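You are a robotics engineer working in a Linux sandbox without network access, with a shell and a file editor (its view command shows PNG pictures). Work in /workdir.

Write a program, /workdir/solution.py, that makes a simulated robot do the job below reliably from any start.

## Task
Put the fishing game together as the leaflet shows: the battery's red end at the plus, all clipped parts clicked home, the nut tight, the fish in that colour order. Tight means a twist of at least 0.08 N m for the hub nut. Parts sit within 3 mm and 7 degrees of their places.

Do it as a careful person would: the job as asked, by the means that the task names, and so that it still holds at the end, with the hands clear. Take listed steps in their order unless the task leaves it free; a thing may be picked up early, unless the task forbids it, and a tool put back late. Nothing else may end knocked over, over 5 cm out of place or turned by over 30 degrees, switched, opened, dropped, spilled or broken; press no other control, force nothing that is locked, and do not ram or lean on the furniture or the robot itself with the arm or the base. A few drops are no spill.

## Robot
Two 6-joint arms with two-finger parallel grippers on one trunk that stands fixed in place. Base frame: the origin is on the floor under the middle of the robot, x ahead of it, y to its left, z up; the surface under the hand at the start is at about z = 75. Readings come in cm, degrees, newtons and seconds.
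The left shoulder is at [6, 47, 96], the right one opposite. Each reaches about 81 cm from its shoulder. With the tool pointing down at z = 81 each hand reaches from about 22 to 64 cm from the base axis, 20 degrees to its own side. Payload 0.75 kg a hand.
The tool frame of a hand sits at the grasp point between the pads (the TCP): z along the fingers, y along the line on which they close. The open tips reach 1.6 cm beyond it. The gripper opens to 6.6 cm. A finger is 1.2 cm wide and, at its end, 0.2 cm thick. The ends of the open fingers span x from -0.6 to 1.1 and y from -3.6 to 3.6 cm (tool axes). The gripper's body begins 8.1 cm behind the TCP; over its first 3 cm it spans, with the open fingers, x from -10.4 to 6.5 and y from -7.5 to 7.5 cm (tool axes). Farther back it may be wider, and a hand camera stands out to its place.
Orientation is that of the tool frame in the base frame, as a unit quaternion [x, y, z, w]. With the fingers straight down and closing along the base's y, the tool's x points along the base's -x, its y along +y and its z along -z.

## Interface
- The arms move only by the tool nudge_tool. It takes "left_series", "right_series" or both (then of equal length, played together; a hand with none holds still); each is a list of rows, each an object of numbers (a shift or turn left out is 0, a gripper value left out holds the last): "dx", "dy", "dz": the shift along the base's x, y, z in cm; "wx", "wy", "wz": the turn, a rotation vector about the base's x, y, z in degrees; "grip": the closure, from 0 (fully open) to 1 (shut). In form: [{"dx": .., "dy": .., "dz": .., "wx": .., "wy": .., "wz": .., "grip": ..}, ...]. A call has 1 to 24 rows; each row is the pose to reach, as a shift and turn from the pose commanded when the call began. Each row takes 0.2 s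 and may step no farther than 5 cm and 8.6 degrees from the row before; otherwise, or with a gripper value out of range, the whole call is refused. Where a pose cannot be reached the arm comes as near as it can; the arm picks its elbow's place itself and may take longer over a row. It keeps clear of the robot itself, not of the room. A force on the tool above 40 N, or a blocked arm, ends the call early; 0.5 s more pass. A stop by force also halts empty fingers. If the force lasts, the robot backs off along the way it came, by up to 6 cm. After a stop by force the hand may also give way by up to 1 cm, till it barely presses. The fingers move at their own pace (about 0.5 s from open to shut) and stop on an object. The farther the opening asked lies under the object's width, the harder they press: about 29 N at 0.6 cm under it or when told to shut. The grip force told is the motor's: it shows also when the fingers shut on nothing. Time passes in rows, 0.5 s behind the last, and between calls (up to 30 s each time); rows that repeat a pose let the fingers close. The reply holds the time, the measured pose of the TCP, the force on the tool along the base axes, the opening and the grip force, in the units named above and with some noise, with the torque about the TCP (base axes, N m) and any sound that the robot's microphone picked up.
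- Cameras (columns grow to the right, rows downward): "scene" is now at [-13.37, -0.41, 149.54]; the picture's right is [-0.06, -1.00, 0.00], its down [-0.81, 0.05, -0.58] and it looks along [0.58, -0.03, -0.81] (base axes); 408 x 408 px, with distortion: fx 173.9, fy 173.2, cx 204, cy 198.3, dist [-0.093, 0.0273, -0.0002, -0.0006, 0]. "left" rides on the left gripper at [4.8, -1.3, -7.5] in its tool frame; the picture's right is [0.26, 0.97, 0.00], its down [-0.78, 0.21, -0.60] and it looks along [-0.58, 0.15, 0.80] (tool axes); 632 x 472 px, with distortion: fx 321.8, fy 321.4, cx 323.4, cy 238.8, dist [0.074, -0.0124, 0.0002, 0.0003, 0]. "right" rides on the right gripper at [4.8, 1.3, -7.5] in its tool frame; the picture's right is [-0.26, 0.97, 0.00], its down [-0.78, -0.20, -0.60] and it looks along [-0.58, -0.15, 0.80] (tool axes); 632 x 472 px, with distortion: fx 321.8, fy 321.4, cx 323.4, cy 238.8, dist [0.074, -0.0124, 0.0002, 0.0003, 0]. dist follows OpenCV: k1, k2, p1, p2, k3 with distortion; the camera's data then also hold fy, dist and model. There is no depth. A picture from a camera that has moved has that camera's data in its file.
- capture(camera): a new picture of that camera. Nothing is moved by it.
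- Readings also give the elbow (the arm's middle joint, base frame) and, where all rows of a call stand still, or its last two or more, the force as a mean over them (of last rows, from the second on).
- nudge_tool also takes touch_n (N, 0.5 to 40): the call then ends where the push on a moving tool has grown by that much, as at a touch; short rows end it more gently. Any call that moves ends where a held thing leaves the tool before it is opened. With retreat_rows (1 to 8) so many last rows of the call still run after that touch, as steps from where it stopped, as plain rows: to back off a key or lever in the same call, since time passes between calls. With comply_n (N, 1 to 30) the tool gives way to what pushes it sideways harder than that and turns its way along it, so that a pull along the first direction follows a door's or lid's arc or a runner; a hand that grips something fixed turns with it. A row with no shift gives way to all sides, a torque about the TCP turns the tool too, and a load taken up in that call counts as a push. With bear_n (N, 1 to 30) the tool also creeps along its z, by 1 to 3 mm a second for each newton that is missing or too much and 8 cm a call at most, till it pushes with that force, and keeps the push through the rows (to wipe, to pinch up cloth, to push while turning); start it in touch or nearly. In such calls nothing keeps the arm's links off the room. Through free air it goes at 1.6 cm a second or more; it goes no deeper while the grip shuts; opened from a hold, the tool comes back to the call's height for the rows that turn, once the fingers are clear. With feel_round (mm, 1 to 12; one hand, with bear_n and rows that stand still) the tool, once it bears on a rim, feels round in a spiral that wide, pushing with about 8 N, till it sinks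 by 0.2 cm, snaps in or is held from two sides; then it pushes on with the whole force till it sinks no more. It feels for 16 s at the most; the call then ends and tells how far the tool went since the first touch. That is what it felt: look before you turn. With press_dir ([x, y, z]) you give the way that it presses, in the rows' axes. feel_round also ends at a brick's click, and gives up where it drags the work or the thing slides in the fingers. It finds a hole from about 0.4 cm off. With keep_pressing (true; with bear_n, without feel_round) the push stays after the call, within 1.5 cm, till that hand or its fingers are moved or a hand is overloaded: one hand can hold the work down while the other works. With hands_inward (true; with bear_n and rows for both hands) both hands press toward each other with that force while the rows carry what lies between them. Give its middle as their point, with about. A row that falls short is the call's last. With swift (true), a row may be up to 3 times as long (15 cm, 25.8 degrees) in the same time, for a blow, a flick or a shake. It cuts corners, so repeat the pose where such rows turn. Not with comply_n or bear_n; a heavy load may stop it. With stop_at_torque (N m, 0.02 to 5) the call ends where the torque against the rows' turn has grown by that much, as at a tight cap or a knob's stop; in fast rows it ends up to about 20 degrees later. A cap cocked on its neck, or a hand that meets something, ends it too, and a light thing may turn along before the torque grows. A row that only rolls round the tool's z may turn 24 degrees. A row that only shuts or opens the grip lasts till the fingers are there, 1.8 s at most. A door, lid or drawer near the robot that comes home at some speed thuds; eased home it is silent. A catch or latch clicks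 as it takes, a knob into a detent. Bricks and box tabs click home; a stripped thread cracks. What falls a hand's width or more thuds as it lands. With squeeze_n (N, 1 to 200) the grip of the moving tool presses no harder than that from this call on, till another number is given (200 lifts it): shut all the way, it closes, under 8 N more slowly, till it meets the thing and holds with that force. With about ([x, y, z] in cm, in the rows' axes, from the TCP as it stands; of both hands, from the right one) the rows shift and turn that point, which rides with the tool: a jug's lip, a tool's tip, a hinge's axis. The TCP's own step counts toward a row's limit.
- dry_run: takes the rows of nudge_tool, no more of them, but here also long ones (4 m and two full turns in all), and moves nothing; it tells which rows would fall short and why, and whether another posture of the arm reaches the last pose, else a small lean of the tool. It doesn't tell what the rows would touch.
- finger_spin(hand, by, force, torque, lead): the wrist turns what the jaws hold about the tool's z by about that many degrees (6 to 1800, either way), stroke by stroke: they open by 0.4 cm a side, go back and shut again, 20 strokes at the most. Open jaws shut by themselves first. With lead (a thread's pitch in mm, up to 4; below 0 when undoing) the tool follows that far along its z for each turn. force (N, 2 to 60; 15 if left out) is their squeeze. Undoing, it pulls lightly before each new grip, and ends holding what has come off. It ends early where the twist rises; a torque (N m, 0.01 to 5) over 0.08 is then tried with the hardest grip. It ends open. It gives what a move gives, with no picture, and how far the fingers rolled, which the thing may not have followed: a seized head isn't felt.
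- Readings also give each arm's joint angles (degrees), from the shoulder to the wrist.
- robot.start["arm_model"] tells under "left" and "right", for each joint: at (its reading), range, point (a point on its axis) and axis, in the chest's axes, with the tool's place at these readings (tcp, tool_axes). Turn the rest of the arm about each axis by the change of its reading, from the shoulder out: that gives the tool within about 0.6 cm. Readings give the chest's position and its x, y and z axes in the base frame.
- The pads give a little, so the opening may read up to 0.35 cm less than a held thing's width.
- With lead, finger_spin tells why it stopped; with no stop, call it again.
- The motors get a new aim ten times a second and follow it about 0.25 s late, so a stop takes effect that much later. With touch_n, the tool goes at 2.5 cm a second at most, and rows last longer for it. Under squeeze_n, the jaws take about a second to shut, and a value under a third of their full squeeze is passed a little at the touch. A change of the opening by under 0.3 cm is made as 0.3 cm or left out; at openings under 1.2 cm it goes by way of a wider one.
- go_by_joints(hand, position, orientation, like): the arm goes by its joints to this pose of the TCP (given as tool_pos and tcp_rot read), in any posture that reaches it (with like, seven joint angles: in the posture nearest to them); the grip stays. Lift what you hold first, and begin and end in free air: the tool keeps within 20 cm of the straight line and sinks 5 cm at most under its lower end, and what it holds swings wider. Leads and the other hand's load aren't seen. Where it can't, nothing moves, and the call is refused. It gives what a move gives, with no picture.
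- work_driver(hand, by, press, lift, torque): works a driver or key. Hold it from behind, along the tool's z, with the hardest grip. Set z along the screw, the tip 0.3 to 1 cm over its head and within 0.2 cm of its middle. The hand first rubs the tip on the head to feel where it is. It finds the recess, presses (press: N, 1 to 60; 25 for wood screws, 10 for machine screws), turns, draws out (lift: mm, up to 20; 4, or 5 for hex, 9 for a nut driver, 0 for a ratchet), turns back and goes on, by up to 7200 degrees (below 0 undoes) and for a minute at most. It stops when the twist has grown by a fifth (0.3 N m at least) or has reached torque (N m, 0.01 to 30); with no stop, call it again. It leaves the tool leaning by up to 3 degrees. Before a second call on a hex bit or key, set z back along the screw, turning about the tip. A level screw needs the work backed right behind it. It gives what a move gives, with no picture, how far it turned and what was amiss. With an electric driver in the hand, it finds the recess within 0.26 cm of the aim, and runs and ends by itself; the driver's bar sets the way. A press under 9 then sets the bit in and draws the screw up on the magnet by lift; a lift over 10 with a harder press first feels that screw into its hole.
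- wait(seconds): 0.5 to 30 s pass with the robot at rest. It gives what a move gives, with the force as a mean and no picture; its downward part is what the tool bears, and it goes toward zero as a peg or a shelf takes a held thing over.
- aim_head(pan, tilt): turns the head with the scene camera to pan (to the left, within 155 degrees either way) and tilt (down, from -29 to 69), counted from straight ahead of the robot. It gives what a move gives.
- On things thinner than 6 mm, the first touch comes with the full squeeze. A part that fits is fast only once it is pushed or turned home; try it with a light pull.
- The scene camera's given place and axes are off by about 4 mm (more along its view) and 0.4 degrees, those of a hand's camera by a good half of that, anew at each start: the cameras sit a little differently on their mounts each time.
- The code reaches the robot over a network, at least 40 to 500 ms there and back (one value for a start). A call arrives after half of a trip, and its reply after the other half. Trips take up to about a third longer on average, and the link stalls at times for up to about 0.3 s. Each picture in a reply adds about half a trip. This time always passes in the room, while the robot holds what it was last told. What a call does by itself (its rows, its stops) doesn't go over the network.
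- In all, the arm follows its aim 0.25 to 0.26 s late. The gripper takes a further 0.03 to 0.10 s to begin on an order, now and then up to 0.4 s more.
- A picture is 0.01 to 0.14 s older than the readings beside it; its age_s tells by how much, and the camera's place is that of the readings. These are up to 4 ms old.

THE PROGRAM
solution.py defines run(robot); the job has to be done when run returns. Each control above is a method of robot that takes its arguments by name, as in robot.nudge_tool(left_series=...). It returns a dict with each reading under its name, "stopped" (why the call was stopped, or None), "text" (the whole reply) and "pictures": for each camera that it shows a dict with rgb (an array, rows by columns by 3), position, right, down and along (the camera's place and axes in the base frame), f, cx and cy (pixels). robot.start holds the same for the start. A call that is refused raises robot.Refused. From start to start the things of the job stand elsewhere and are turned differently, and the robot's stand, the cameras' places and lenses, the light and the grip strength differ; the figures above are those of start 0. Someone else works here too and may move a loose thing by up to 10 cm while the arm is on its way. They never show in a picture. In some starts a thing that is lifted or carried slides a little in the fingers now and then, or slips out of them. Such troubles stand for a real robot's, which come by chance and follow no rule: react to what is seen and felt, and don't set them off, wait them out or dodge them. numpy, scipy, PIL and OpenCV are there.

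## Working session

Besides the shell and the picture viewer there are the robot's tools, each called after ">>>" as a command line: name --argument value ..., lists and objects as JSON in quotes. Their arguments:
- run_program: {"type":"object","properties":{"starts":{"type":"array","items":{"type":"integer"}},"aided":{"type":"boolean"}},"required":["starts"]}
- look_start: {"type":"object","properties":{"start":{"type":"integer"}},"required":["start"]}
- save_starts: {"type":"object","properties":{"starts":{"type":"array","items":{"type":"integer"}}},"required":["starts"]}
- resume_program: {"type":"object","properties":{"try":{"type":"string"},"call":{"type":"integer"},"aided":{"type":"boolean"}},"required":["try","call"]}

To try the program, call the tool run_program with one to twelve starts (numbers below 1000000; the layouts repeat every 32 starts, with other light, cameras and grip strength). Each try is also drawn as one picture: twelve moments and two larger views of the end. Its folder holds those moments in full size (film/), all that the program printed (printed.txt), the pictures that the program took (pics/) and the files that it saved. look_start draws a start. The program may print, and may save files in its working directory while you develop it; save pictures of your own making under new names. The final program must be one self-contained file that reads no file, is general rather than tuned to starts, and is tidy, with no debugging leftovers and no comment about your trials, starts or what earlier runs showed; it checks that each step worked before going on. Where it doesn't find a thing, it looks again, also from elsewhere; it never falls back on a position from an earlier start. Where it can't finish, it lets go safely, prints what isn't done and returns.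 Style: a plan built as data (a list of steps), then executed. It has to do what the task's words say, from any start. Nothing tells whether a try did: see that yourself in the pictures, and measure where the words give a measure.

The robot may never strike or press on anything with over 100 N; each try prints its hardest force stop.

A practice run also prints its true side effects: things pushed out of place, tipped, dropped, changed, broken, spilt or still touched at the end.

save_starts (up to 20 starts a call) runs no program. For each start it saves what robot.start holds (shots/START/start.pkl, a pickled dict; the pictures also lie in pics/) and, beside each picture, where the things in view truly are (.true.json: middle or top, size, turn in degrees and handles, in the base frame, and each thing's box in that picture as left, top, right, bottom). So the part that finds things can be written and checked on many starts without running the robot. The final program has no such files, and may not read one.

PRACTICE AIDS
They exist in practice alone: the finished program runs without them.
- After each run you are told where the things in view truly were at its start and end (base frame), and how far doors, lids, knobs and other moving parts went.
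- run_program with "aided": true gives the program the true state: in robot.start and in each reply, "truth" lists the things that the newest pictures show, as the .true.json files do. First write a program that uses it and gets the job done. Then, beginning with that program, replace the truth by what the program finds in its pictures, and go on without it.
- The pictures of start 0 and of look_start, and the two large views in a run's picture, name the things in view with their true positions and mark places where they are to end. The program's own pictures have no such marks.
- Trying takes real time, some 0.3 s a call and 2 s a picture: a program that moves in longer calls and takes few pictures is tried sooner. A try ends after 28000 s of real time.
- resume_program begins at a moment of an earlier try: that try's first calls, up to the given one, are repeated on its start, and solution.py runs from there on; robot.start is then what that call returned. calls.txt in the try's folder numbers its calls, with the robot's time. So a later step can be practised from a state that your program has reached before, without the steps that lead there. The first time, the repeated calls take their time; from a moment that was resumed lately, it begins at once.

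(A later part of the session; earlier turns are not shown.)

```bash
cd /workdir; cat src/b_shapes.py src/c_vision.py
```

```text
# ---------------------------------------------------------------- the things, in cm
# The work frame has its origin on the table under the middle of the blue base, x away from the robot and z up.

WOOD, BLUE, LABEL, RED, YELLOW, WHITE, ORANGE, GREEN, LIME, TEAL, CREAM, STEEL, BLACK, MOUTH, HOLLOW, TABLE = range(16)
BOARD_TOP, BAY_FLOOR, BASE_TOP, TABLE_EDGE = 1.4, 2.05, 3.4, -18
SPINDLE = np.array([0, 3.8, 0])
POND_HOLES = 6 * heading((np.arange(9) * 40 - 90) * DEG)


def rounded_box(low, high, radius, paint):
    ball = ring_points([(radius * np.sin(a), radius * np.cos(a)) for a in np.arange(-90, 91, 30) * DEG], sides=12)
    inner = itertools.product(*zip(np.add(low, radius), np.subtract(high, radius)))
    return Solid(np.concatenate([ball + corner for corner in inner]).round(6), paint)


def block(x, y, half_x, half_y, zs, paint):
    return box((x - half_x, x + half_x), (y - half_y, y + half_y), zs, paint)


def base_wing(side):
    arc = 3 * heading(np.linspace(0, 90, 9) * DEG)[:, :2] + [7.37, 10.47]
    outline = np.r_[arc, arc * [1, -1], [[2.69, 13.47], [2.69, -13.47]]]
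    return Solid([(side * x, y, z) for x, y in outline for z in (BOARD_TOP, BASE_TOP)], BLUE)


def rod_clips(x):
    for y, inner, outer, floor in ((-8.7, .65, .92, 4.0), (-4.3, .65, .92, 4.0), (5.8, .31, .55, 4.3)):
        yield block(x, y, inner, .3, (BASE_TOP, floor), BLUE)
        for side in (-1, 1):
            yield box((x + side * inner, x + side * outer), (y - .3, y + .3), (BASE_TOP, 4.9), BLUE)


BASE = Shape([
    base_wing(1), base_wing(-1),
    box((-2.69, 2.69), (-4.47, 13.47), (BOARD_TOP, BASE_TOP), BLUE),
    box((-2.69, 2.69), (-13.47, -12.8), (BOARD_TOP, BASE_TOP), BLUE),
    box((-2.69, 2.69), (-12.8, -4.47), (BOARD_TOP, BAY_FLOOR), BLUE),
    box((-6.99, -3.98), (-12.51, -5.5), (3.45, 3.46), LABEL),
    block(1.08, -11, .56, .5, (BAY_FLOOR - .01, BAY_FLOOR + .004), RED),
], spacing=.25)
FITTINGS = Shape([
    lathe([(BASE_TOP, 1.4), (3.5, 1.4)], BLUE, SPINDLE),
    lathe([(3.5, .39), (6.3, .39)], BLUE, SPINDLE),
    lathe([(6.3, .3), (7.6, .3)], STEEL, SPINDLE),
    *rod_clips(-9.2), *rod_clips(9.2),
    *[block(x, y, .25, .25, (BAY_FLOOR, 3.7), BLUE) for x in (-2.42, 2.42) for y in (-5.2, -12.55)],
    *[block(x, y, .2, .15, (BAY_FLOOR, 3.1), BLUE) for x in (-1.9, 1.9) for y in (-10.1, -11.9)],
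    *[block(0, y, 1.35, .1, (BAY_FLOOR, 2.4), BLUE) for y in (-4.65, -8.95)],
    *[block(x, y, .1, .4, (BAY_FLOOR, 2.4), BLUE) for x in (-1.25, 1.25) for y in (-5.15, -8.45)],
    block(5.5, -9.3, .5, 1.1, (BASE_TOP, 3.42), BLACK), block(5.5, -8.7, .35, .35, (BASE_TOP, 3.9), WHITE),
])
BOARD = Shape([
    box((-15.3, 13.7), (-35.5, 35.5), (0, BOARD_TOP), WOOD), box((TABLE_EDGE, 42), (-62, 62), (-3, 0), TABLE),
    *[block(x, y, .55, 1, (BOARD_TOP, 2.4), WOOD) for x in (-11, 11) for y in (-8.5, 8.5)],
    *[block(0, y, 1, .55, (BOARD_TOP, 2.4), WOOD) for y in (-14.1, 14.1)],
    box((.5, 12.7), (-31.9, -17.3), (BOARD_TOP, 2.2), WOOD),
    *[block(x, y, .9, .25, (BOARD_TOP, 2.5), WOOD) for x in (-10, -13.6) for y in (-18.3, -28.2, -32.5)],
    *[block(x, 25, .25, 1, (BOARD_TOP, 2.6), WOOD) for x in (-8.3, -11.85)],
    lathe([(BOARD_TOP, .34), (2.55, .34)], WOOD, (4, 25.5, 0), sides=12),
], spacing=.5)

# Room kept free for the leaflet, for the toys behind the board and for the switch.
CLUTTER = Shape([
    Solid([(x, y, z) for x, z in ((15.5, 0), (23, 26), (42, 26), (42, 0)) for y in (16.5, 62)], WHITE),
    box((15, 30), (-13, 1), (0, 9), GREEN), lathe([(0, 4.6), (2, 4.6), (3.3, 3.6)], HOLLOW, (22.9, -19.8, 0)),
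    box((29, 42), (-55, 17), (0, 11), HOLLOW), block(5.5, -9.1, .8, 1.4, (0, 4.3), HOLLOW),
], spacing=5)
PLATFORM = Shape([box((-30, 18.5), (-75, 75), (79, 83.4), BLACK)], spacing=10)


def fish_shape(paint):
    return Shape([
        lathe([(-.45, .87), (0, 1.22), (.69, 1.29), (1.2, 1.26), (1.78, 1.17)], paint),
        lathe([(-1.7, .74), (-1.55, .88), (-.45, .88)], paint),
        disc(.55, 1.78, MOUTH),
    ])


def tooth_pair(angle):
    corners = [(a * radius, b * half, z) for radius, half in ((1.31, .05), (1.07, .155))
               for a, b, z in itertools.product((-1, 1), (-1, 1), (-.6, .02))]
    return Solid(corners @ turn(Z * angle), ORANGE)


MOTOR = Shape([
    box((-1.09, 1.09), (-.37, 2), (-1.35, .44), CREAM),
    rounded_box((-.97, -1.97, -1.33), (.97, -.37, .3), .33, STEEL),
    lathe([(.44, .16), (1.35, .16)], STEEL, (0, 1.44, 0), sides=12),
])
COG = Shape([
    lathe([(-.6, 1.1), (.02, 1.1)], ORANGE), lathe([(.02, .58), (.57, .58)], ORANGE),
    *[tooth_pair(k * 22.5 * DEG) for k in range(8)], disc(.21, .57, HOLLOW), disc(.21, -.596, HOLLOW),
], spacing=.1)
NUT = Shape([
    lathe([(-.37, 1.27), (.71, 1.27)], WHITE), lathe([(-.7, .78), (-.37, .78)], WHITE),
    disc(.32, .71, HOLLOW), disc(.32, -.696, HOLLOW),
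], spacing=.1)
BATTERY = Shape([lathe([(-2.45, .7), (.97, .7)], BLACK), lathe([(.97, .7), (2.32, .7)], RED)])
ROD = Shape([
    lathe([(-8.6, .6), (-2.4, .6)], ORANGE), lathe([(-2.4, .24), (7.6, .24)], ORANGE, sides=16),
    lathe([(4.1, .25), (5.7, .25)], WHITE, sides=16), lathe([(7.6, .44), (8.6, .44)], STEEL, sides=16),
], spacing=.2)
HOUSING = Shape([
    box((-2.93, 2.93), (-4.26, 4.26), (.8, 1), GREEN), box((-2.93, 2.93), (-4.26, -4.06), (-1, 1), GREEN),
    *[block(x, 0, .1, 4.26, (-1, 1), GREEN) for x in (-2.83, 2.83)],
    *[disc(radius, 1.11, LIME, (x, y, 0)) for x, y, radius in ((.8, 1.98, 1.28), (-1.1, -.83, 1.09), (1.2, -2.62, .9))],
], spacing=.2)
TURNTABLE = Shape([
    lathe([(-.28, 7.72), (.17, 7.72)], TEAL, sides=72), lathe([(-1.4, 7.89), (-.28, 7.89)], TEAL, sides=72),
    lathe([(.17, 1.58), (1.4, 1.58)], TEAL), disc(.42, 1.4, HOLLOW),
    *[disc(.98, .17, HOLLOW, hole) for hole in POND_HOLES],
], spacing=.25)


# A finger in the tool frame, by its sections: z, from x, to x, and its two faces beyond half the opening.
FINGER = np.array([(1.6, -.15, .85, 0, .15), (-4.05, -2.15, 2.06, .5, 2.5), (-5.2, -2.6, 2.8, .5, 2.6),
                   (-7.5, -2.6, 2.8, .3, 2.6)])
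PAD = np.array([.35, 0, 1.3])
WIDEST = 6.6


def finger_section(z, opening):
    x0, x1, inner, outer = (np.interp(-z, -FINGER[:, 0], column) for column in FINGER.T[1:])
    return (x0, x1), (opening / 2 + inner, opening / 2 + outer)


def lattice(xs, ys, zs, spacing):
    """Points on the faces of a box."""
    axes = [np.linspace(min(v), max(v), int(np.ceil(np.ptp(v) / spacing)) + 1) for v in (xs, ys, zs)]
    points = np.stack(np.meshgrid(*axes), -1).reshape(-1, 3)
    spread = np.ptp(points, axis=0) > 0
    return points[(((points == points.min(0)) | (points == points.max(0))) & spread).any(1)]


@lru_cache(maxsize=None)
def hand_points(opening):
    """Points on the fingertips, on the rest of the fingers and on the hand behind them."""
    def fingers(heights, spacing):
        points = np.concatenate([lattice(*finger_section(z, opening), [z], spacing) for z in heights])
        return np.r_[points, points * [1, -1, 1]]
    body = [lattice((-2.4, 2.2), (-7.5, 7.5), (-7.5, -10), 2.5), lattice((3, 6.4), (-2.3, 2.3), (-7.4, -9), 2.4),
            lattice((-10.4, -3), (-2.2, 2.2), (-10, -14.5), 2.5), lattice((-3, 3), (-3, 3), (-12, -24), 3)]
    return (fingers((1.6, 1.3, .9, .4, -.2), .45), fingers((-1, -1.9, -2.9, -4, -5.2, -6.4), 1.3),
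            np.concatenate(body))


# ---------------------------------------------------------------- pictures

# Per paint: log(R/G) and log(B/G) at its palest and at its deepest, their scatter, and its range of log brightness.
PAINTS = np.array([
    (.13, -.27, .25, -.5, .045, 3.6, 5.4), (-.22, .24, -.56, .5, .06, 3.4, 5.3), (.02, -.5, .12, -1.05, .07, 3.9, 5.5),
    (.7, -.05, 1.15, -.25, .17, 3.5, 5.2), (.1, -.7, .26, -1.65, .07, 3.6, 5.4), (.01, -.01, .1, -.16, .04, 4.1, 5.6),
    (.38, -.35, .72, -1.05, .07, 3.5, 5.3), (-.3, -.3, -.72, -.62, .08, 3.4, 5.3), (-.17, -.33, -.36, -.7, .07, 4, 5.4),
    (-.5, .07, -.92, .08, .07, 3.6, 5.3), (0, 0, .1, -.18, .045, 3.8, 5.6), (-.08, .08, .12, -.22, .05, 3.6, 5.6),
    (-.04, .04, .06, -.08, .06, 2.5, 4.7), (.05, 0, .6, 0, .1, 3.3, 5.5), (-1, .1, .6, -.8, .5, 2, 4.6),
    (.06, -.26, .3, -.85, .04, 3, 5.5)], np.float32)
Outline = namedtuple('Outline', 'points pixels across paints weights')


def colour_features(rgb):
    logs = np.log(np.asarray(rgb, np.float32) + 8)
    return np.stack([logs[..., 0] - logs[..., 1], logs[..., 2] - logs[..., 1], logs.mean(-1)], -1)


def likeness(features, paint, tolerance=5, any_light=False):
    """From 1 for the very colour of a paint down to 0. any_light: it may lie in deep shade or be bleached by glare."""
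    red, blue, light = np.moveaxis(features, -1, 0)
    pale_red, pale_blue, deep_red, deep_blue, scatter, darkest, lightest = np.moveaxis(PAINTS[paint], -1, 0)
    if any_light:
        unbleached = np.clip((5.4 - light) / .6, 0, 1)
        pale_red, pale_blue, darkest, lightest = pale_red * unbleached, pale_blue * unbleached, darkest - .8, 5.6
    red, blue, deep_red, deep_blue = red - pale_red, blue - pale_blue, deep_red - pale_red, deep_blue - pale_blue
    depth = ((red * deep_red + blue * deep_blue) / (deep_red ** 2 + deep_blue ** 2)).clip(0, 1)
    variance = scatter ** 2 + 6 * np.exp(-2 * light)
    distance = ((red - depth * deep_red) ** 2 + (blue - depth * deep_blue) ** 2) / variance
    distance += ((light - light.clip(darkest, lightest)) / .25) ** 2
    return 1 / (1 + (distance / tolerance) ** 2)


def unlike_wood(features):
    return (1 - likeness(features, WOOD, 2.5)) * (1 - likeness(features, TABLE, 2.5))


@lru_cache(maxsize=3)
def straightening(fx, fy, cx, cy, dist, size):
    matrix = np.array([[fx, 0, cx], [0, fy, cy], [0, 0, 1]])
    return cv2.initUndistortRectifyMap(matrix, np.array(dist), None, matrix, size, cv2.CV_32FC2)[0]


def camera_pose(shot):
    return pose(shot['position'], Rotation.from_matrix(np.c_[shot['right'], shot['down'], shot['along']]).as_matrix())


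class View:
    """A picture without distortion, and the pose of its camera."""

    def __init__(self, shot, where, tint=0):
        self.where, self.tint = where, tint
        self.focal = np.array([shot['f'], shot.get('fy', shot['f'])])
        self.centre = np.array([shot['cx'], shot['cy']])
        self.size = shot['rgb'].shape[1::-1]
        lookup = straightening(*self.focal, *self.centre, tuple(shot.get('dist', [0] * 5)), self.size)
        self.image = cv2.remap(np.ascontiguousarray(shot['rgb']), lookup, None, cv2.INTER_CUBIC)
        self.open = np.zeros(shot['rgb'].shape[:2], np.uint8)
        self.open[3:-3, 3:-3] = 1
        self.open = cv2.remap(self.open, lookup, None, cv2.INTER_NEAREST)

    def project(self, points):
        local = (points - self.where[:3, 3]) @ self.where[:3, :3]
        return local[..., :2] / np.maximum(local[..., 2:], .3) * self.focal + self.centre

    def rays(self, pixels):
        return unit(np.c_[(pixels - self.centre) / self.focal, np.ones(len(pixels))]) @ self.where[:3, :3].T

    def shows(self, pixels):
        column, row = np.clip(pixels + .5, 0, np.subtract(self.size, 1)).astype(int).T
        return (self.open[row, column] > 0).T

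    def colours(self, pixels):
        grid = pixels.reshape(len(pixels), -1, 2).astype(np.float32)
        return cv2.remap(self.image, grid, None, cv2.INTER_LINEAR).reshape(*pixels.shape[:-1], 3).astype(np.float32)

    def features(self, rgb):
        return colour_features(rgb) - self.tint

    def outline(self, shape, where, others=(), most=260):
        """Where edges of the shape should show, and which paints lie on their two sides."""
        eye = self.where[:3, 3]
        facing = np.einsum('nki,ni->nk', shape.normals, (eye - where[:3, 3]) @ where[:3, :3] - shape.points) > 0
        chosen = np.flatnonzero((facing[:, 0] != facing[:, 1]) | (facing[:, 0] & shape.creased))
        points = carry(where, shape.points[chosen])
        pixels = self.project(points)
        along = self.project(points + shape.tangents[chosen] @ where[:3, :3].T * .01) - pixels
        keep = np.flatnonzero(self.shows(pixels))
        keep = keep[np.linspace(0, len(keep) - 1, min(len(keep), most)).astype(int)]
        points, pixels, along = points[keep], pixels[keep], along[keep]
        across = unit(along[:, ::-1] * [1, -1])
        probes = np.concatenate([pixels - 1.5 * across, pixels + 1.5 * across, pixels])
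        depth, paint, normal = cast([(shape, where), *others], eye, self.rays(probes))
        depth, paint, normal = np.minimum(depth, 1e3).reshape(3, -1), paint.reshape(3, -1), normal.reshape(3, -1, 3)
        distance = norm(points - eye)
        marked = (paint[0] != paint[1]) | ((normal[0] * normal[1]).sum(1) < .8) | (abs(depth[0] - depth[1]) > 1)
        keep = marked & (depth[2] > distance - .06) & (paint[:2].max(0) >= 0)
        weights = np.minimum(norm(along) * distance / self.focal[0] * 100, 1)
        return Outline(points[keep], pixels[keep], across[keep], paint[:2, keep].T, weights[keep])

    def search(self, outline, reach):
        """Offsets of the edges found across each outline point, and how well each one suits its paints."""
        steps = np.arange(-reach - 3, reach + 4)
        line = outline.pixels[:, None] + steps[:, None] * outline.across[:, None]
        aside = 1.3 * outline.across[:, None, ::-1] * [1, -1]
        rgb = (self.colours(line - aside) + self.colours(line) + self.colours(line + aside)) / 3
        change = norm(rgb[:, 4:-1] - rgb[:, 2:-3]), norm(rgb[:, 3:-2] - rgb[:, 1:-4]), norm(rgb[:, 5:] - rgb[:, 3:-2])
        middle, before, after = change
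        offsets = steps[3:-2] + (after - before) / np.maximum(2 * (2 * middle - before - after), 1e-3)
        contrast = (middle / (4 + .07 * rgb[:, 3:-2].mean(-1))) ** 2
        features = self.features(rgb)
        sides = features[:, 1:-4], features[:, 5:]
        first, second = outline.paints[:, :1], outline.paints[:, 1:]
        suits = 1
        for side, paint, other in ((sides[0], first, second), (sides[1], second, first)):
            own, foreign = likeness(side, paint, 12, True), likeness(side, other)
            suits = suits * np.where(paint < 0, 1 - .7 * foreign, .03 + .97 * own)
        peak = (middle > before) & (middle >= after) & self.shows(line[:, 3:-2])
        return offsets, peak * suits * contrast / (2 + contrast)

    def slopes(self, outline, pivot):
        """Pixels that each edge moves per shift and turn (about a point) of the shape."""
        local = (outline.points - self.where[:3, 3]) @ self.where[:3, :3]
        flat = outline.across * self.focal / local[:, 2:]
        pull = np.c_[flat, -(flat * local[:, :2]).sum(1) / local[:, 2]] @ self.where[:3, :3].T
        return np.c_[pull, np.cross(outline.points - pivot, pull)]


Fit = namedtuple('Fit', 'where score firmness')


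def fit_pose(shape, start, views, spread, reaches, others=(), most=260):
    """Draw the shape's edges onto those in the views. spread: how far it may stray, as a 6 x 6 covariance."""
    where, stiffness = start, np.linalg.inv(spread)
    for reach in reaches:
        seen = [(view, outline) for view in views for outline in [view.outline(shape, where, others, most)]
                if len(outline.points)]
        if not seen:
            return Fit(where, 0., np.zeros((6, 6)))
        slopes = np.concatenate([view.slopes(outline, where[:3, 3]) for view, outline in seen])
        weights = np.concatenate([outline.weights for _, outline in seen])
        offsets, evidence = map(np.concatenate, zip(*[view.search(outline, reach) for view, outline in seen]))
        home = np.r_[start[:3, 3] - where[:3, 3], turn_vector(start[:3, :3] @ where[:3, :3].T)]
        step = np.zeros(6)
        for blur in np.geomspace(reach / 2, max(reach / 6, .8), 5):
            pull = evidence * np.exp(-.5 * ((offsets - (slopes @ step)[:, None]) / blur) ** 2)
            total = pull.sum(1) + 1e-9
            weighted = slopes.T * (weights * total / (total + .1) / blur ** 2 / 4)
            firmness, found = weighted @ slopes, (pull * offsets).sum(1) / total
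            step = np.linalg.solve(firmness + stiffness, weighted @ found + stiffness @ home)
        where = shifted(spun(where, step[3:]), step[:3])
    return Fit(where, float(pull.max(1) @ weights / (weights.sum() + 5)), firmness)


def leeway(shift, angle):
    """The covariance of a pose that may be off by these shifts and these turns in degrees."""
    return np.diag(np.r_[np.broadcast_to(shift, 3), np.broadcast_to(angle, 3) * DEG] ** 2)
```

```bash
cd /workdir; cat src/g_job.py
```

```text
# ---------------------------------------------------------------- taking and carrying

FIXTURE = Shape(BASE.solids + FITTINGS.solids, spacing=.2)
FINGERTIPS = np.array([.35, 0, 1.6])
# How far a held part may be from where it is thought to be (in tool axes), sitting firm or having slid.
SITTING = ((leeway([.15, .04, .06], [2, 5, 2]), (16, 8, 4, 3)), (leeway([.4, .06, .5], [4, 20, 4]), (30, 16, 8, 4, 3)))


class Hands(Bench):
    """Taking parts, looking at them and setting them down."""
    last_grips, failed_grips = (), ()

    def refit(self, part, views, spread):
        """Fit a part anew where it is thought to be, or a little way off."""
        shape, others = part.kind.shape, self.around(part)
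        near, far = (fit_pose(shape, part.where, views, spread, reaches, others)
                     for reaches in ((14, 7, 4, 3), (36, 16, 7, 4, 3)))
        fit = far if far.score > near.score + .06 else near
        share = fill(shape, fit.where, views, others)
        print('  refit', part.kind.name, round(near.score, 2), round(far.score, 2), round(share, 2), (fit.where - part.where)[:3, 3].round(2), fit.where[:3, 3].round(2), round(part.kind.unlikeness(fit.where, part.where) / DEG), DEBUG('refit', views[0], [(shape, fit.where)], part), file=LOG)
        if fit.score < .22 or fit.score * (share + .4) < .2:
            raise Trouble(f'the {part.kind.name} is not where it should be')
        part.where = fit.where

    def take(self, part, leg):
        """Grip the part and lift it."""
        arm, out, planned = leg.arm, way_out(leg.tool), part.where
        self.make_way(arm)
        terrain = self.terrain(part)
        play = next((p for p in (1, .7) if terrain.hand_room(leg.tool, opened(leg.width, p), 1) > TIP_ROOM), .4)
        arm.travel(arm.angles_for(shifted(leg.tool, 4 * out)), self.terrain(), opening=opened(leg.width, play))
        upright = part.kind.round and abs(planned[2, 2]) > .99
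        self.refit(part, [arm.picture()], leeway([.4, .4, .04], [1, 1, .1 if upright else 6]))
        tool = part.where @ inverse(planned) @ leg.tool
        arm.glide(shifted(tool, 2 * out))
        arm.inch(tool, PAD, out, free=False)
        for _ in range(2):
            if norm(arm.miss(tool, PAD) * [1, 1, 1.3]) > .27:
                print('  off part', arm.miss(tool, PAD).round(2), arm.reply[arm.name + '_force'], file=LOG)
                arm.inch(shifted(tool, .6 * out), PAD, out)
                arm.inch(tool, PAD, out, free=False)
        if arm.miss(tool, PAD) @ out < -.5:
            raise Trouble(f'the fingers do not get down round the {part.kind.name}')
        arm.grip(0, squeeze_n=200)
        print('  at part', arm.miss(tool, PAD).round(2), 'width', arm.opening, file=LOG)
        if not .7 * leg.width < arm.opening < leg.width + .45:
            arm.grip(opened(leg.width, play))
            raise Trouble(f'the fingers have not got the {part.kind.name}')
        arm.held = inverse(arm.tool) @ part.where
        arm.held[1, 3] -= (arm.held @ inverse(part.where) @ tool @ np.r_[PAD, 1])[1]
        arm.load, arm.width, arm.source = part, leg.width, part.where
        arm.glide(shifted(arm.tool, 2.5 * out))

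    def inspect(self, arm):
        """Look where the base is and how the part sits in the hand."""
        view, part = arm.picture(), arm.load
        part.where = arm.tool @ arm.held
        base = fit_pose(FIXTURE, np.eye(4), [view], leeway([.15, .15, .01], [.02, .02, .3]), (12, 6, 3),
                        [other.body for other in self.parts if norm(other.place[:2]) < 16], 500)
        if base.score > .35 and norm(part.place[:2]) < 14:
            for each in self.arms:
                each.follow_base(base.where)
            arm.place(view)
        shape, tool, others = part.kind.shape, arm.tool, self.around(part)
        axes = np.kron(np.eye(2), tool[:3, :3])
        firm, slid = (fit_pose(shape, tool @ arm.held, [view], axes @ spread @ axes.T, reaches, others)
                      for spread, reaches in SITTING)
        fit = slid if slid.score > firm.score + .06 else firm
        print('  in hand', round(firm.score, 2), round(slid.score, 2), (gap(inverse(tool) @ fit.where @ inverse(arm.held) @ pose(PAD), pose(PAD)) / [1, 1, 1, DEG, DEG, DEG]).round(2), 'base', round(base.score, 2), (carry(base.where, part.place[None])[0] - part.place)[:2].round(2), fit.where[:3, 3].round(2), DEBUG('in hand', view, [(shape, fit.where), (FIXTURE, np.eye(4))], part), file=LOG)
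        if fit.score < .2:
            raise Trouble(f'the {part.kind.name} has turned in the fingers')
        part.where, arm.held = fit.where, inverse(tool) @ fit.where
        return view

    def aligned(self, arm, tool, goal):
        """The tool pose near this one that puts the held part at the goal."""
        where = tool @ arm.held
        twist = swing(where[:3, 2], goal[:3, 2]) if arm.load.kind.round else turn_vector(goal[:3, :3] @ where[:3, :3].T)
        return pose(goal[:3, 3], turn(twist) @ where[:3, :3]) @ inverse(arm.held)

    def holding(self, arm, goal, terrain):
        """The cost of having the held part at a pose, and the tool pose for it."""
        grip = Grips(inverse(arm.held)[None], np.array([arm.width]), 0)
        costs, tools = holds([arm], arm.load.kind, grip, goal, terrain, .25, -.25)
        return costs[0], tools[0]

    def bring(self, arm, goal, height):
        """Carry the part to this height over its goal. Returns the tool pose that would put it there."""
        terrain = self.terrain(arm.load)
        cost, tool = self.holding(arm, goal, terrain)
        if np.isinf(cost):
            raise Trouble(f'the {arm.load.kind.name} sits badly in the fingers')
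        arm.travel(arm.angles_for(shifted(tool, height * Z)), terrain, carry(arm.held, arm.load.kind.points))
        return tool

    def let_go(self, arm):
        arm.relax()
        part, arm.load = arm.load, None
        part.where = arm.tool @ arm.held
        arm.grip(opened(arm.width, .3))
        arm.glide(shifted(arm.tool, 4 * way_out(arm.tool)))

    def set_down(self, arm, stop):
        part, tool = arm.load, self.bring(arm, stop, 2.3)
        self.inspect(arm)
        tool = self.aligned(arm, tool, stop)
        arm.glide(shifted(tool, .8 * Z))
        arm.inch(shifted(tool, -.15 * Z), arm.held[:3, 3], free=False)
        self.let_go(arm)
        part.where = pose(np.r_[part.place[:2], stop[2, 3]], stop[:3, :3])
        self.refit(part, [arm.picture()], leeway([.4, .4, .04], [3, 3, 6]))

    def fetch(self, part, goal, clearing=True):
        """Take the part in a grip that suits its goal, setting it down on the way if need be."""
        for _ in range(6):
            leg = choose_leg(self.arms, part, goal, self.terrain(part), self.failed_grips)
            if leg:
                self.last_grips = leg.grip,
                self.take(part, leg)
                if leg.stop is None:
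                    return leg.arm
                self.set_down(leg.arm, leg.stop)
            elif not (clearing and self.make_room(part, goal)):
                break
        raise Trouble(f'no grip gets the {part.kind.name} to its place')

    def make_room(self, part, goal):
        """Move a loose part aside that keeps the fingers from this one. False if there is none."""
        for other in sorted(self.parts, key=lambda other: other.kind.span):
            if other is part or other.placed or norm(other.place - part.place) > 6 + other.kind.span:
                continue
            kind, terrain = other.kind, self.terrain(other)
            stops = [stop for stop in stopovers(kind, terrain)
                     if terrain.height(stop[:3, 3]) < BAY_FLOOR and norm(stop[:3, 3] - part.place) > 7 + kind.span]
            if stops and choose_leg(self.arms, part, goal, self.terrain(part, other)):
                stop = min(stops, key=lambda stop: self.effort(other, stop) + 4 * kind.unlikeness(stop, other.where))
                self.set_down(self.fetch(other, stop, False), stop)
                return True
        return False

    def effort(self, part, where):
        """The cost of the handiest grip on the part at a pose."""
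        return holds(self.arms, part.kind, part.kind.grips, where, self.terrain(part), .4)[0].min()

    def unload(self, arm):
        """Empty the hand after a trouble and lift it clear. True if the part that it held is at a known place."""
        part, known = arm.load, False
        try:
            if part:
                arm.grip(0)
                if part.clicked or arm.opening < .5 * arm.width:
                    self.let_go(arm)
                else:
                    arm.glide(shifted(arm.tool, 3 * Z))
                    terrain = self.terrain(part)
                    stops = list(stopovers(part.kind, terrain)) or [arm.source]
                    self.set_down(arm, min(stops, key=lambda stop: self.holding(arm, stop, terrain)[0]))
                    known = True
        except Trouble as trouble:
            print(f'{trouble}; putting it down as it is')
            if arm.load:
                self.put_down_anyhow(arm)
        arm.glide(arm.tool_at(arm.raised(arm.angles, 4)))
        return known

    def put_down_anyhow(self, arm):
        """Lower a part whose seat in the hand is not known onto a free place, till it touches, and open."""
        terrain = self.terrain(arm.load)
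        spots = [stop[:3, 3] for stop in stopovers(arm.load.kind, terrain)]
        if spots:
            spot = min(spots, key=lambda spot: norm(spot - arm.tool[:3, 3]) + norm(spot - arm.frame[:3, 3]))
            spot = np.r_[spot[:2], terrain.height(spot)]
            rotation = tool_rotation(arm.bearing(spot), -15 * DEG)
            tool = pose(spot + .8 * Z - rotation @ PAD, rotation)
            arm.travel(arm.angles_for(shifted(tool, 5 * Z)), terrain, carry(arm.held, arm.load.kind.points))
            arm.glide(tool, .3, touch_n=8)
        self.let_go(arm)


# ---------------------------------------------------------------- putting together

OFFSETS = np.stack(np.meshgrid(*[np.arange(-.5, .51, .025)] * 2, [0], indexing='ij'), -1)[:, :, 0]
CLIP_FORCES = 13, 21, 28
# The nut: degrees for each row of a stroke and for its whole thread, its lead for each degree, a tight one's twist,
# the push on it while it turns, and the rows of a stroke near the thread's end.
NUT_ROW, NUT_TRAVEL, NUT_LEAD, NUT_TWIST, NUT_PUSH, SHORT_STROKE = 6, 2160, .1 / 360, .1, 4, 7
STEERING = 3 * DEG


class Job(Hands):
    """The actions of the plan."""
    thread_left = NUT_TRAVEL

    def placed(self, name):
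        return next(part for part in self.parts if part.placed and part.kind.name == name)

    def fish(self):
        return [part for part in self.parts if part.placed and part.placed.turning]

    def goal_of(self, step, steering=0):
        """Where the step's part belongs. The fish's places turn with the turntable; steering turns them back."""
        if not step.turning:
            return step.goal
        yaw = turn_vector(self.placed('turntable').where[:3, :3])[2]
        return spun(step.goal, Z * (yaw - np.clip(yaw, -steering, steering)), SPINDLE)

    def choose(self, step, attempt):
        """A part for the step: one that is on the game already, or else the loose ones in turn, the handiest first."""
        kind, goal = KINDS[step.part], self.goal_of(step)
        if not any(part.kind is kind and not part.placed for part in self.parts):
            self.take_stock([kind])
        loose = [part for part in self.parts if part.kind is kind and not part.placed]
        if not loose:
            raise Lost(f'no {kind.name} is to be found')
        nearest = min(loose, key=lambda part: norm(part.place - goal[:3, 3]))
        if len(loose) == 1 or norm(nearest.place - goal[:3, 3]) < 5:
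            return nearest
        loose.sort(key=lambda part: (part.place[2] < 4.6,
                                     self.effort(part, part.where) + kind.unlikeness(part.where, goal)))
        return loose[attempt // 2 % len(loose)]

    def feel_in(self, arm, step, tool, offset):
        """Lower the held part onto the rim of its opening and rub it along till it sinks. Returns the places tried."""
        middle = arm.held[:3, 3]
        outward = heading(np.array(arm.bearing(tool[:3, 3])))
        arm.approach(shifted(tool, offset - .04 * outward + (step.rim + .3) * Z), middle)
        arm.inch(shifted(tool, offset - .04 * outward + (step.rim - .5) * Z), middle, free=False)
        tried = [-arm.miss(tool, middle)]
        if tried[0][2] > step.inside and arm.reply[arm.name + '_force'][2] < 4.5:
            arm.send([arm.aim + 3 * arm.bend(arm.angles, middle)])
            tried.append(-arm.miss(tool, middle))
        way = -np.sign((tried[-1] - offset) @ outward)
        for _ in range(7):
            if tried[-1][2] < step.inside:
                break
            if way * (tried[-1] - offset) @ outward > .13:
                if np.ptp(np.array(tried) @ outward) > .3:
                    break
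                way = -way
            arm.rub(.14 * way * outward, middle)
            tried.append(-arm.miss(tool, middle))
        print('  TAP', offset[:2].round(2), 'rim', step.rim, ' '.join(f'({t @ outward:.2f} {np.cross(outward, t)[2]:.2f} {t[2]:.2f})' for t in tried), arm.reply[arm.name + '_force'], file=LOG)
        return tried

    def sink(self, arm, step, tool):
        """Lower a part that has entered its opening, and keep it away from the neighbour that it might land on."""
        middle = arm.held[:3, 3]
        arm.inch(shifted(tool, step.aside), middle, free=False)
        for _ in range(4 * any(step.aside)):
            print('  SINK', -arm.miss(tool, middle).round(2), file=LOG)
            if -arm.miss(tool, middle)[2] > .4:
                arm.rub(step.aside, middle)

    def push(self, arm, step, tool, forces):
        """Push the held part down, harder each time, till it clicks. One that can slide in its clips is led back."""
        part, middle = arm.load, arm.held[:3, 3]
        for force in forces:
            if not part.clicked:
                offset = -arm.miss(tool, middle) * [1, 1, 0]
                arm.press(shifted(tool, offset - 1.5 * step.slides * (offset @ step.slides)), force, middle)
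                print('  PRESS', force, -arm.miss(tool, middle).round(2), part.clicked, arm.reply[arm.name + '_force'], file=LOG)
        arm.relax()
        offset = -arm.miss(tool, middle)
        return part.clicked or (offset[2] < step.down and abs(offset @ step.slides) < .2)

    def insert(self, arm, step, forces):
        """Feel the held part into its opening and push it home."""
        part, pushes = arm.load, 0
        tool = self.bring(arm, self.goal_of(step), step.rim + 1.8)
        chances = np.exp(-.5 * (norm(OFFSETS) / .06) ** 2) + .04 * np.exp(-.5 * (norm(OFFSETS) / .18) ** 2)
        for _ in range(8):
            view = self.inspect(arm)
            if step.turning:
                self.follow_turntable([view])
            tool = self.aligned(arm, tool, self.goal_of(step))
            offset = OFFSETS.reshape(-1, 3)[cv2.GaussianBlur(chances, (0, 0), 2).argmax()]
            tried = self.feel_in(arm, step, tool, offset)
            if tried[-1][2] < step.inside or part.clicked:
                pushes += 1
                if step.rim > 1:
                    self.sink(arm, step, self.aligned(arm, tool, self.goal_of(step, STEERING)))
                if self.push(arm, step, tool, forces):
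                    return
            for spot in tried:
                chances *= 1 - .6 * np.exp(-(norm((OFFSETS - spot) * [1, 1, 0]) / .08) ** 4)
            arm.glide(shifted(tool, (step.rim + 1.7) * Z))
            if pushes == 3:
                break
        raise Trouble(f'the {part.kind.name} does not go in')

    def thumb(self, part):
        """Push a part that sits in its clips home with the shut fingers."""
        point = carry(part.where @ part.kind.grips.tools[0], PAD[None])[0]
        point[2] = Terrain([part.body]).height(point, 1)
        yaws, leans = np.meshgrid(np.arange(0, 360, 15) * DEG, np.arange(0, 46, 15) * DEG)
        rotations = tool_rotation(yaws.ravel(), leans.ravel())
        tools = pose(point - rotations @ FINGERTIPS, rotations)
        costs = np.array([strain(arm, tools) for arm in self.arms]) + (angle_between(tools[:, :3, 2], -Z) / .3) ** 2
        costs[:, self.terrain(part).hand_room(tools, 0) < 0] = np.inf
        which, best = np.unravel_index(costs.argmin(), costs.shape)
        arm, tool = self.arms[which], tools[best]
        self.make_way(arm)
        arm.travel(arm.angles_for(shifted(tool, 3 * Z)), self.terrain(), opening=0)
        arm.approach(shifted(tool, .3 * Z), FINGERTIPS)
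        for force in CLIP_FORCES:
            if not part.clicked:
                arm.press(shifted(tool, -.1 * Z), force, FINGERTIPS)
                print('  THUMB', force, -arm.miss(tool, FINGERTIPS).round(2), part.clicked, arm.reply[arm.name + '_force'], file=LOG)
        arm.relax()
        arm.glide(shifted(arm.tool, 4 * Z), opening=4)

    def sits(self, part, step):
        """Whether the part is at its place. A fish's place may have turned a little farther than is known."""
        goal = self.goal_of(step)
        if step.turning:
            angle = swing((goal[:3, 3] - SPINDLE) * [1, 1, 0], (part.place - SPINDLE) * [1, 1, 0])
            goal = spun(goal, angle.clip(-12 * DEG, 12 * DEG), SPINDLE)
        return norm(part.place - goal[:3, 3]) < .3 and part.kind.unlikeness(part.where, goal) < 7 * DEG

    def confirm(self, part, step, views):
        """See that the part is at its place."""
        part.where = self.goal_of(step)
        self.refit(part, views, leeway([.3, .3, .1], [2, 2, 5]))
        if not self.sits(part, step):
            raise Trouble(f'the {part.kind.name} does not sit at its place')

    def clip_in(self, step, part):
        """Push a part into its clips till it clicks."""
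        if not part.clicked:
            arm = self.fetch(part, step.goal)
            self.insert(arm, step, CLIP_FORCES)
            self.let_go(arm)
        if not part.clicked:
            self.confirm(part, step, [arm.picture()])
            self.thumb(part)
        if not part.clicked:
            raise Trouble(f'the {part.kind.name} has not clicked home')
        part.where = step.goal
        DEBUG('clipped', self, part)

    def set_in(self, step, part):
        """Put a part onto the spindle or into its hole, where it rests by its weight."""
        if not self.sits(part, step):
            arm = self.fetch(part, self.goal_of(step))
            self.insert(arm, step, [] if step.turning else [4])
            self.let_go(arm)
            views = [arm.picture()]
            if step.turning:
                self.follow_turntable(views)
            self.confirm(part, step, views)

    def follow_turntable(self, views, twins=ITSELF):
        """Fit the turntable anew: it may have turned on its spindle."""
        part = self.placed('turntable')
        fit = max((fit_pose(TURNTABLE, part.where @ twin, views, leeway([.06, .06, .02], [.1, .1, 3]), (12, 6, 3),
                            self.around(part)) for twin in twins), key=lambda fit: fit.score)
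        print('  turntable', round(fit.score, 2), fit.where[:3, 3].round(2), round(np.arctan2(fit.where[1, 0], fit.where[0, 0]) / DEG, 1), file=LOG)
        if fit.score > .22:
            part.where = fit.where if len(twins) == 1 else part.kind.plain(fit.where)
            for fish in self.fish():
                fish.where = self.goal_of(fish.placed)

    def stroke(self, nut):
        """The arm that can turn the nut farthest in one grip, its tool poses clockwise, and where it holds the nut.
        A nearly straight arm is shunned: it does not keep its height."""
        terrain, best = self.terrain(nut), (0, None)
        for arm, lean in itertools.product(self.arms, (0, 15, -15, 25, -25, 35, -35, 45, -45)):
            rotations = tool_rotation(np.arange(720, 0, -NUT_ROW) * DEG, lean * DEG)
            point = PAD * [lean != 0, 1, 1]
            tools = pose(nut.place + .3 * Z - rotations @ point, rotations)
            angles = arm.angles_for(tools)
            jumps = abs(np.diff(angles, axis=0)).max(1) > .3
            free = (strain(arm, tools) < 1.2) & (terrain.hand_room(tools, 4, 1) > .3)
            breaks = np.flatnonzero(np.r_[True, ~free[1:] | ~free[:-1] | jumps, True])
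            rows = max(map(np.arange, breaks, breaks[1:]), key=len)
            worth = len(rows) / (50 + abs(lean)) * np.interp(np.median(angles[rows, 2]) / DEG, (35, 44), (.1, 1))
            if len(rows) > SHORT_STROKE and worth > best[0]:
                best = worth, (arm, tools[rows], point)
        if best[1] is None:
            raise Lost('no arm can turn the nut')
        print('  stroke', best[1][0].name, len(best[1][1]) * 6 - 6, 'tilt', round(angle_between(best[1][1][0][:3, 2], -Z) / DEG), file=LOG)
        return best[1]

    def grip_nut(self, arm, tool, point, squeeze):
        """Bring a point of the open hand to the nut and shut the fingers on it."""
        for _ in range(3):
            for _ in range(3):
                if norm(arm.miss(tool, point) * [1, 1, .5]) > .12:
                    arm.inch(tool, point)
            arm.grip(0, squeeze_n=squeeze)
            print('  grip', arm.miss(tool, point).round(2), arm.opening, arm.reply[arm.name + '_grasp_force'], end='', file=LOG)
            if 2.1 < arm.opening < 2.9:
                return
            print(' MISSED', file=LOG)
            arm.grip(4)
            arm.anchor()
            tool = shifted(tool, -.2 * Z)
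        raise Trouble('the fingers have not got the nut')

    def tighten(self, step, nut):
        """Run the nut down stroke by stroke, till it holds against the fingers in a fresh grip too. The hand bears
        on it all the while, or it would lift the light game."""
        nut.where = shifted(step.goal, NUT_LEAD * max(self.thread_left, 0) * Z)
        arm, stroke, point = self.stroke(nut)
        self.make_way(arm)
        arm.travel(arm.angles_for(shifted(stroke[0], 2.5 * Z)), self.terrain(), opening=4)
        arm.follow(arm.angles_for(shifted(stroke[:8], 2.5 * Z)))
        at, turned, resisted, friction = 0, 0, 0, arm.twist()
        print(' friction', friction, file=LOG)
        for _ in range(70):
            tools = shifted(stroke, (step.goal[2, 3] + NUT_LEAD * max(self.thread_left, 0) - nut.place[2]) * Z)
            if at + SHORT_STROKE >= len(tools):
                arm.follow(arm.angles_for(shifted(tools[at::-1], .6 * Z)))
                at = 0
            elif at == 0:
                arm.glide(shifted(tools[0], .6 * Z))
            free_rows = 0 if resisted else (self.thread_left - 150) // NUT_ROW
            self.grip_nut(arm, tools[at], point, 16 if free_rows > 0 else 22)
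            rows = min(max(free_rows, SHORT_STROKE), len(tools) - 1 - at)
            descent = np.outer(np.arange(rows), -NUT_ROW * NUT_LEAD * Z)
            path = arm.angles_for(shifted(tools[at + 1:at + rows + 1], descent))
            push = NUT_PUSH * np.array([arm.bend(angles, point) for angles in path])
            arrived = arm.follow(path, free=False, extra=push, stop_at_torque=1.3 * NUT_TWIST)
            rows = norm(gap(tools[at:at + rows + 1], arm.tool)[:, 3:]).argmin()
            at, turned, self.thread_left = at + rows, turned + NUT_ROW * rows, self.thread_left - NUT_ROW * rows
            twist = arm.twist() - friction
            resisted = resisted + 1 if twist > NUT_TWIST or not arrived else 0
            print('  turned', turned, arm.miss(tools[at], point).round(2), arm.opening, 'twist', round(twist, 2), resisted, arm.reply[arm.name + '_force'], arm.reply['time'], arm.reply.get('heard', ''), file=LOG)
            arm.grip(4)
            tight = resisted == (2 if self.thread_left < 100 else 4)
            if tight or turned > NUT_TRAVEL + 720:
                break
        if not tight:
            self.thread_left = NUT_TRAVEL
            raise Trouble('the nut does not get tight')
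        arm.glide(shifted(arm.tool, 4 * Z))
        self.confirm(nut, step, [arm.picture()])
        self.follow_turntable(self.look_round(nut.place - 2 * Z, 22), KINDS['turntable'].marks.twins)

    def carry_out(self, step):
        """Do one step; after a trouble, empty the hands, look for the part anew and try again."""
        self.failed_grips = ()
        for attempt in range(7):
            self.last_grips = ()
            part = self.placed(step.part) if step.action is Job.tighten else self.choose(step, attempt)
            for arm in self.arms:
                arm.work = part
            print('=====', step.part, attempt, self.arms[0].reply['time'], self.arms[1].reply['time'], file=LOG)
            try:
                step.action(self, step, part)
                part.placed = part.placed or step
                return
            except Lost:
                raise
            except Trouble as trouble:
                print(f'{trouble}; trying again')
                print('TROUBLE', trouble, file=LOG)
                self.failed_grips += self.last_grips
                known = [self.unload(arm) for arm in self.arms if abs(arm.angles - PARKED).max() > 3 * DEG]
                if not any(known) and not part.clicked and not part.placed:
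                    self.parts.remove(part)
                    self.take_stock([part.kind], part.place)
        raise Lost(f'the {step.part} could not be fitted')

    def shown(self, part, views):
        """Whether these views show a part that was fitted at its place."""
        try:
            self.confirm(part, part.placed, views)
        except Trouble:
            return False
        return True

    def review(self):
        """Look over the finished game. Returns the steps of the parts that are no longer seen at their places."""
        views = self.look_round(SPINDLE + 6 * Z, 24)
        self.follow_turntable(views)
        gone = [part for part in self.fish() if not self.shown(part, views)
                and not self.shown(part, self.look_round(self.goal_of(part.placed)[:3, 3], 19))]
        for part in gone:
            print(f'a {part.kind.name} is not at its place; looking for it')
            print('TROUBLE review', part.kind.name, file=LOG)
            self.parts.remove(part)
        if gone:
            self.take_stock(self.missing(), SPINDLE)
        return [part.placed for part in gone]

    def withdraw(self):
        for arm in self.arms:
            try:
                if arm.load:
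                    self.unload(arm)
                self.park(arm)
            except Trouble as trouble:
                print(trouble)


# ---------------------------------------------------------------- the plan

# rim: how far above its goal a part first meets its opening. inside: the height under which it has entered it.
# down: the height under which it may be let go. turning: the goal turns with the turntable. aside: the shift that
# keeps the part off its neighbour on the way down. slides: the direction in which its clips leave it free.
Step = namedtuple('Step', 'action part goal rim inside down turning aside slides',
                  defaults=(0, 0, .15, False, 0 * Y, 0 * Y))
PLAN = [
    Step(Job.clip_in, 'battery', pose((0, -11, 2.98), turn(90 * DEG * Y)), .1, .5),
    Step(Job.clip_in, 'motor', pose((0, -6.8, 3.38)), .33, .29),
    Step(Job.clip_in, 'cog', pose((0, -5.36, 4.42)), .9, .68, .3),
    Step(Job.clip_in, 'housing', pose((0, -8.82, 4.42)), .1, .5),
    Step(Job.set_in, 'turntable', pose(SPINDLE + 4.95 * Z), 4.05, 3.83, .3, aside=.12 * Y),
    Step(Job.set_in, 'nut', pose(SPINDLE + 7.7 * Z), .6, .38, .3),
    Step(Job.tighten, 'nut', pose(SPINDLE + 7.1 * Z)),
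    *[Step(Job.set_in, f'{colour} fish', pose(SPINDLE + hole + 5.6 * Z), 1.2, .98, .5, turning=True)
      for hole, colour in zip(POND_HOLES, ('red', 'yellow', 'white') * 3)],
    *[Step(Job.clip_in, 'rod', pose((x, -1, 4.6), turn(-90 * DEG * X)), .1, .5, slides=Y) for x in (9.2, -9.2)],
]


def run(robot):
    job, left = None, list(PLAN)
    try:
        job = Job(robot, [KINDS[step.part] for step in PLAN if step.action is not Job.tighten])
        job.take_stock(job.wanted)
        for _ in range(3):
            while left:
                job.carry_out(left[0])
                left.pop(0)
            left = job.review()
            if not left:
                return print('The fishing game is put together.')
        raise Lost('some parts are not seen at their places')
    except Exception as trouble:
        DEBUG('stopped', trouble)
        print(f'Stopped: {trouble}. Not done:', ', '.join(f'{step.part} ({step.action.__name__})' for step in left))
    finally:
        if job:
            job.withdraw()
        DEBUG('end', job)
```

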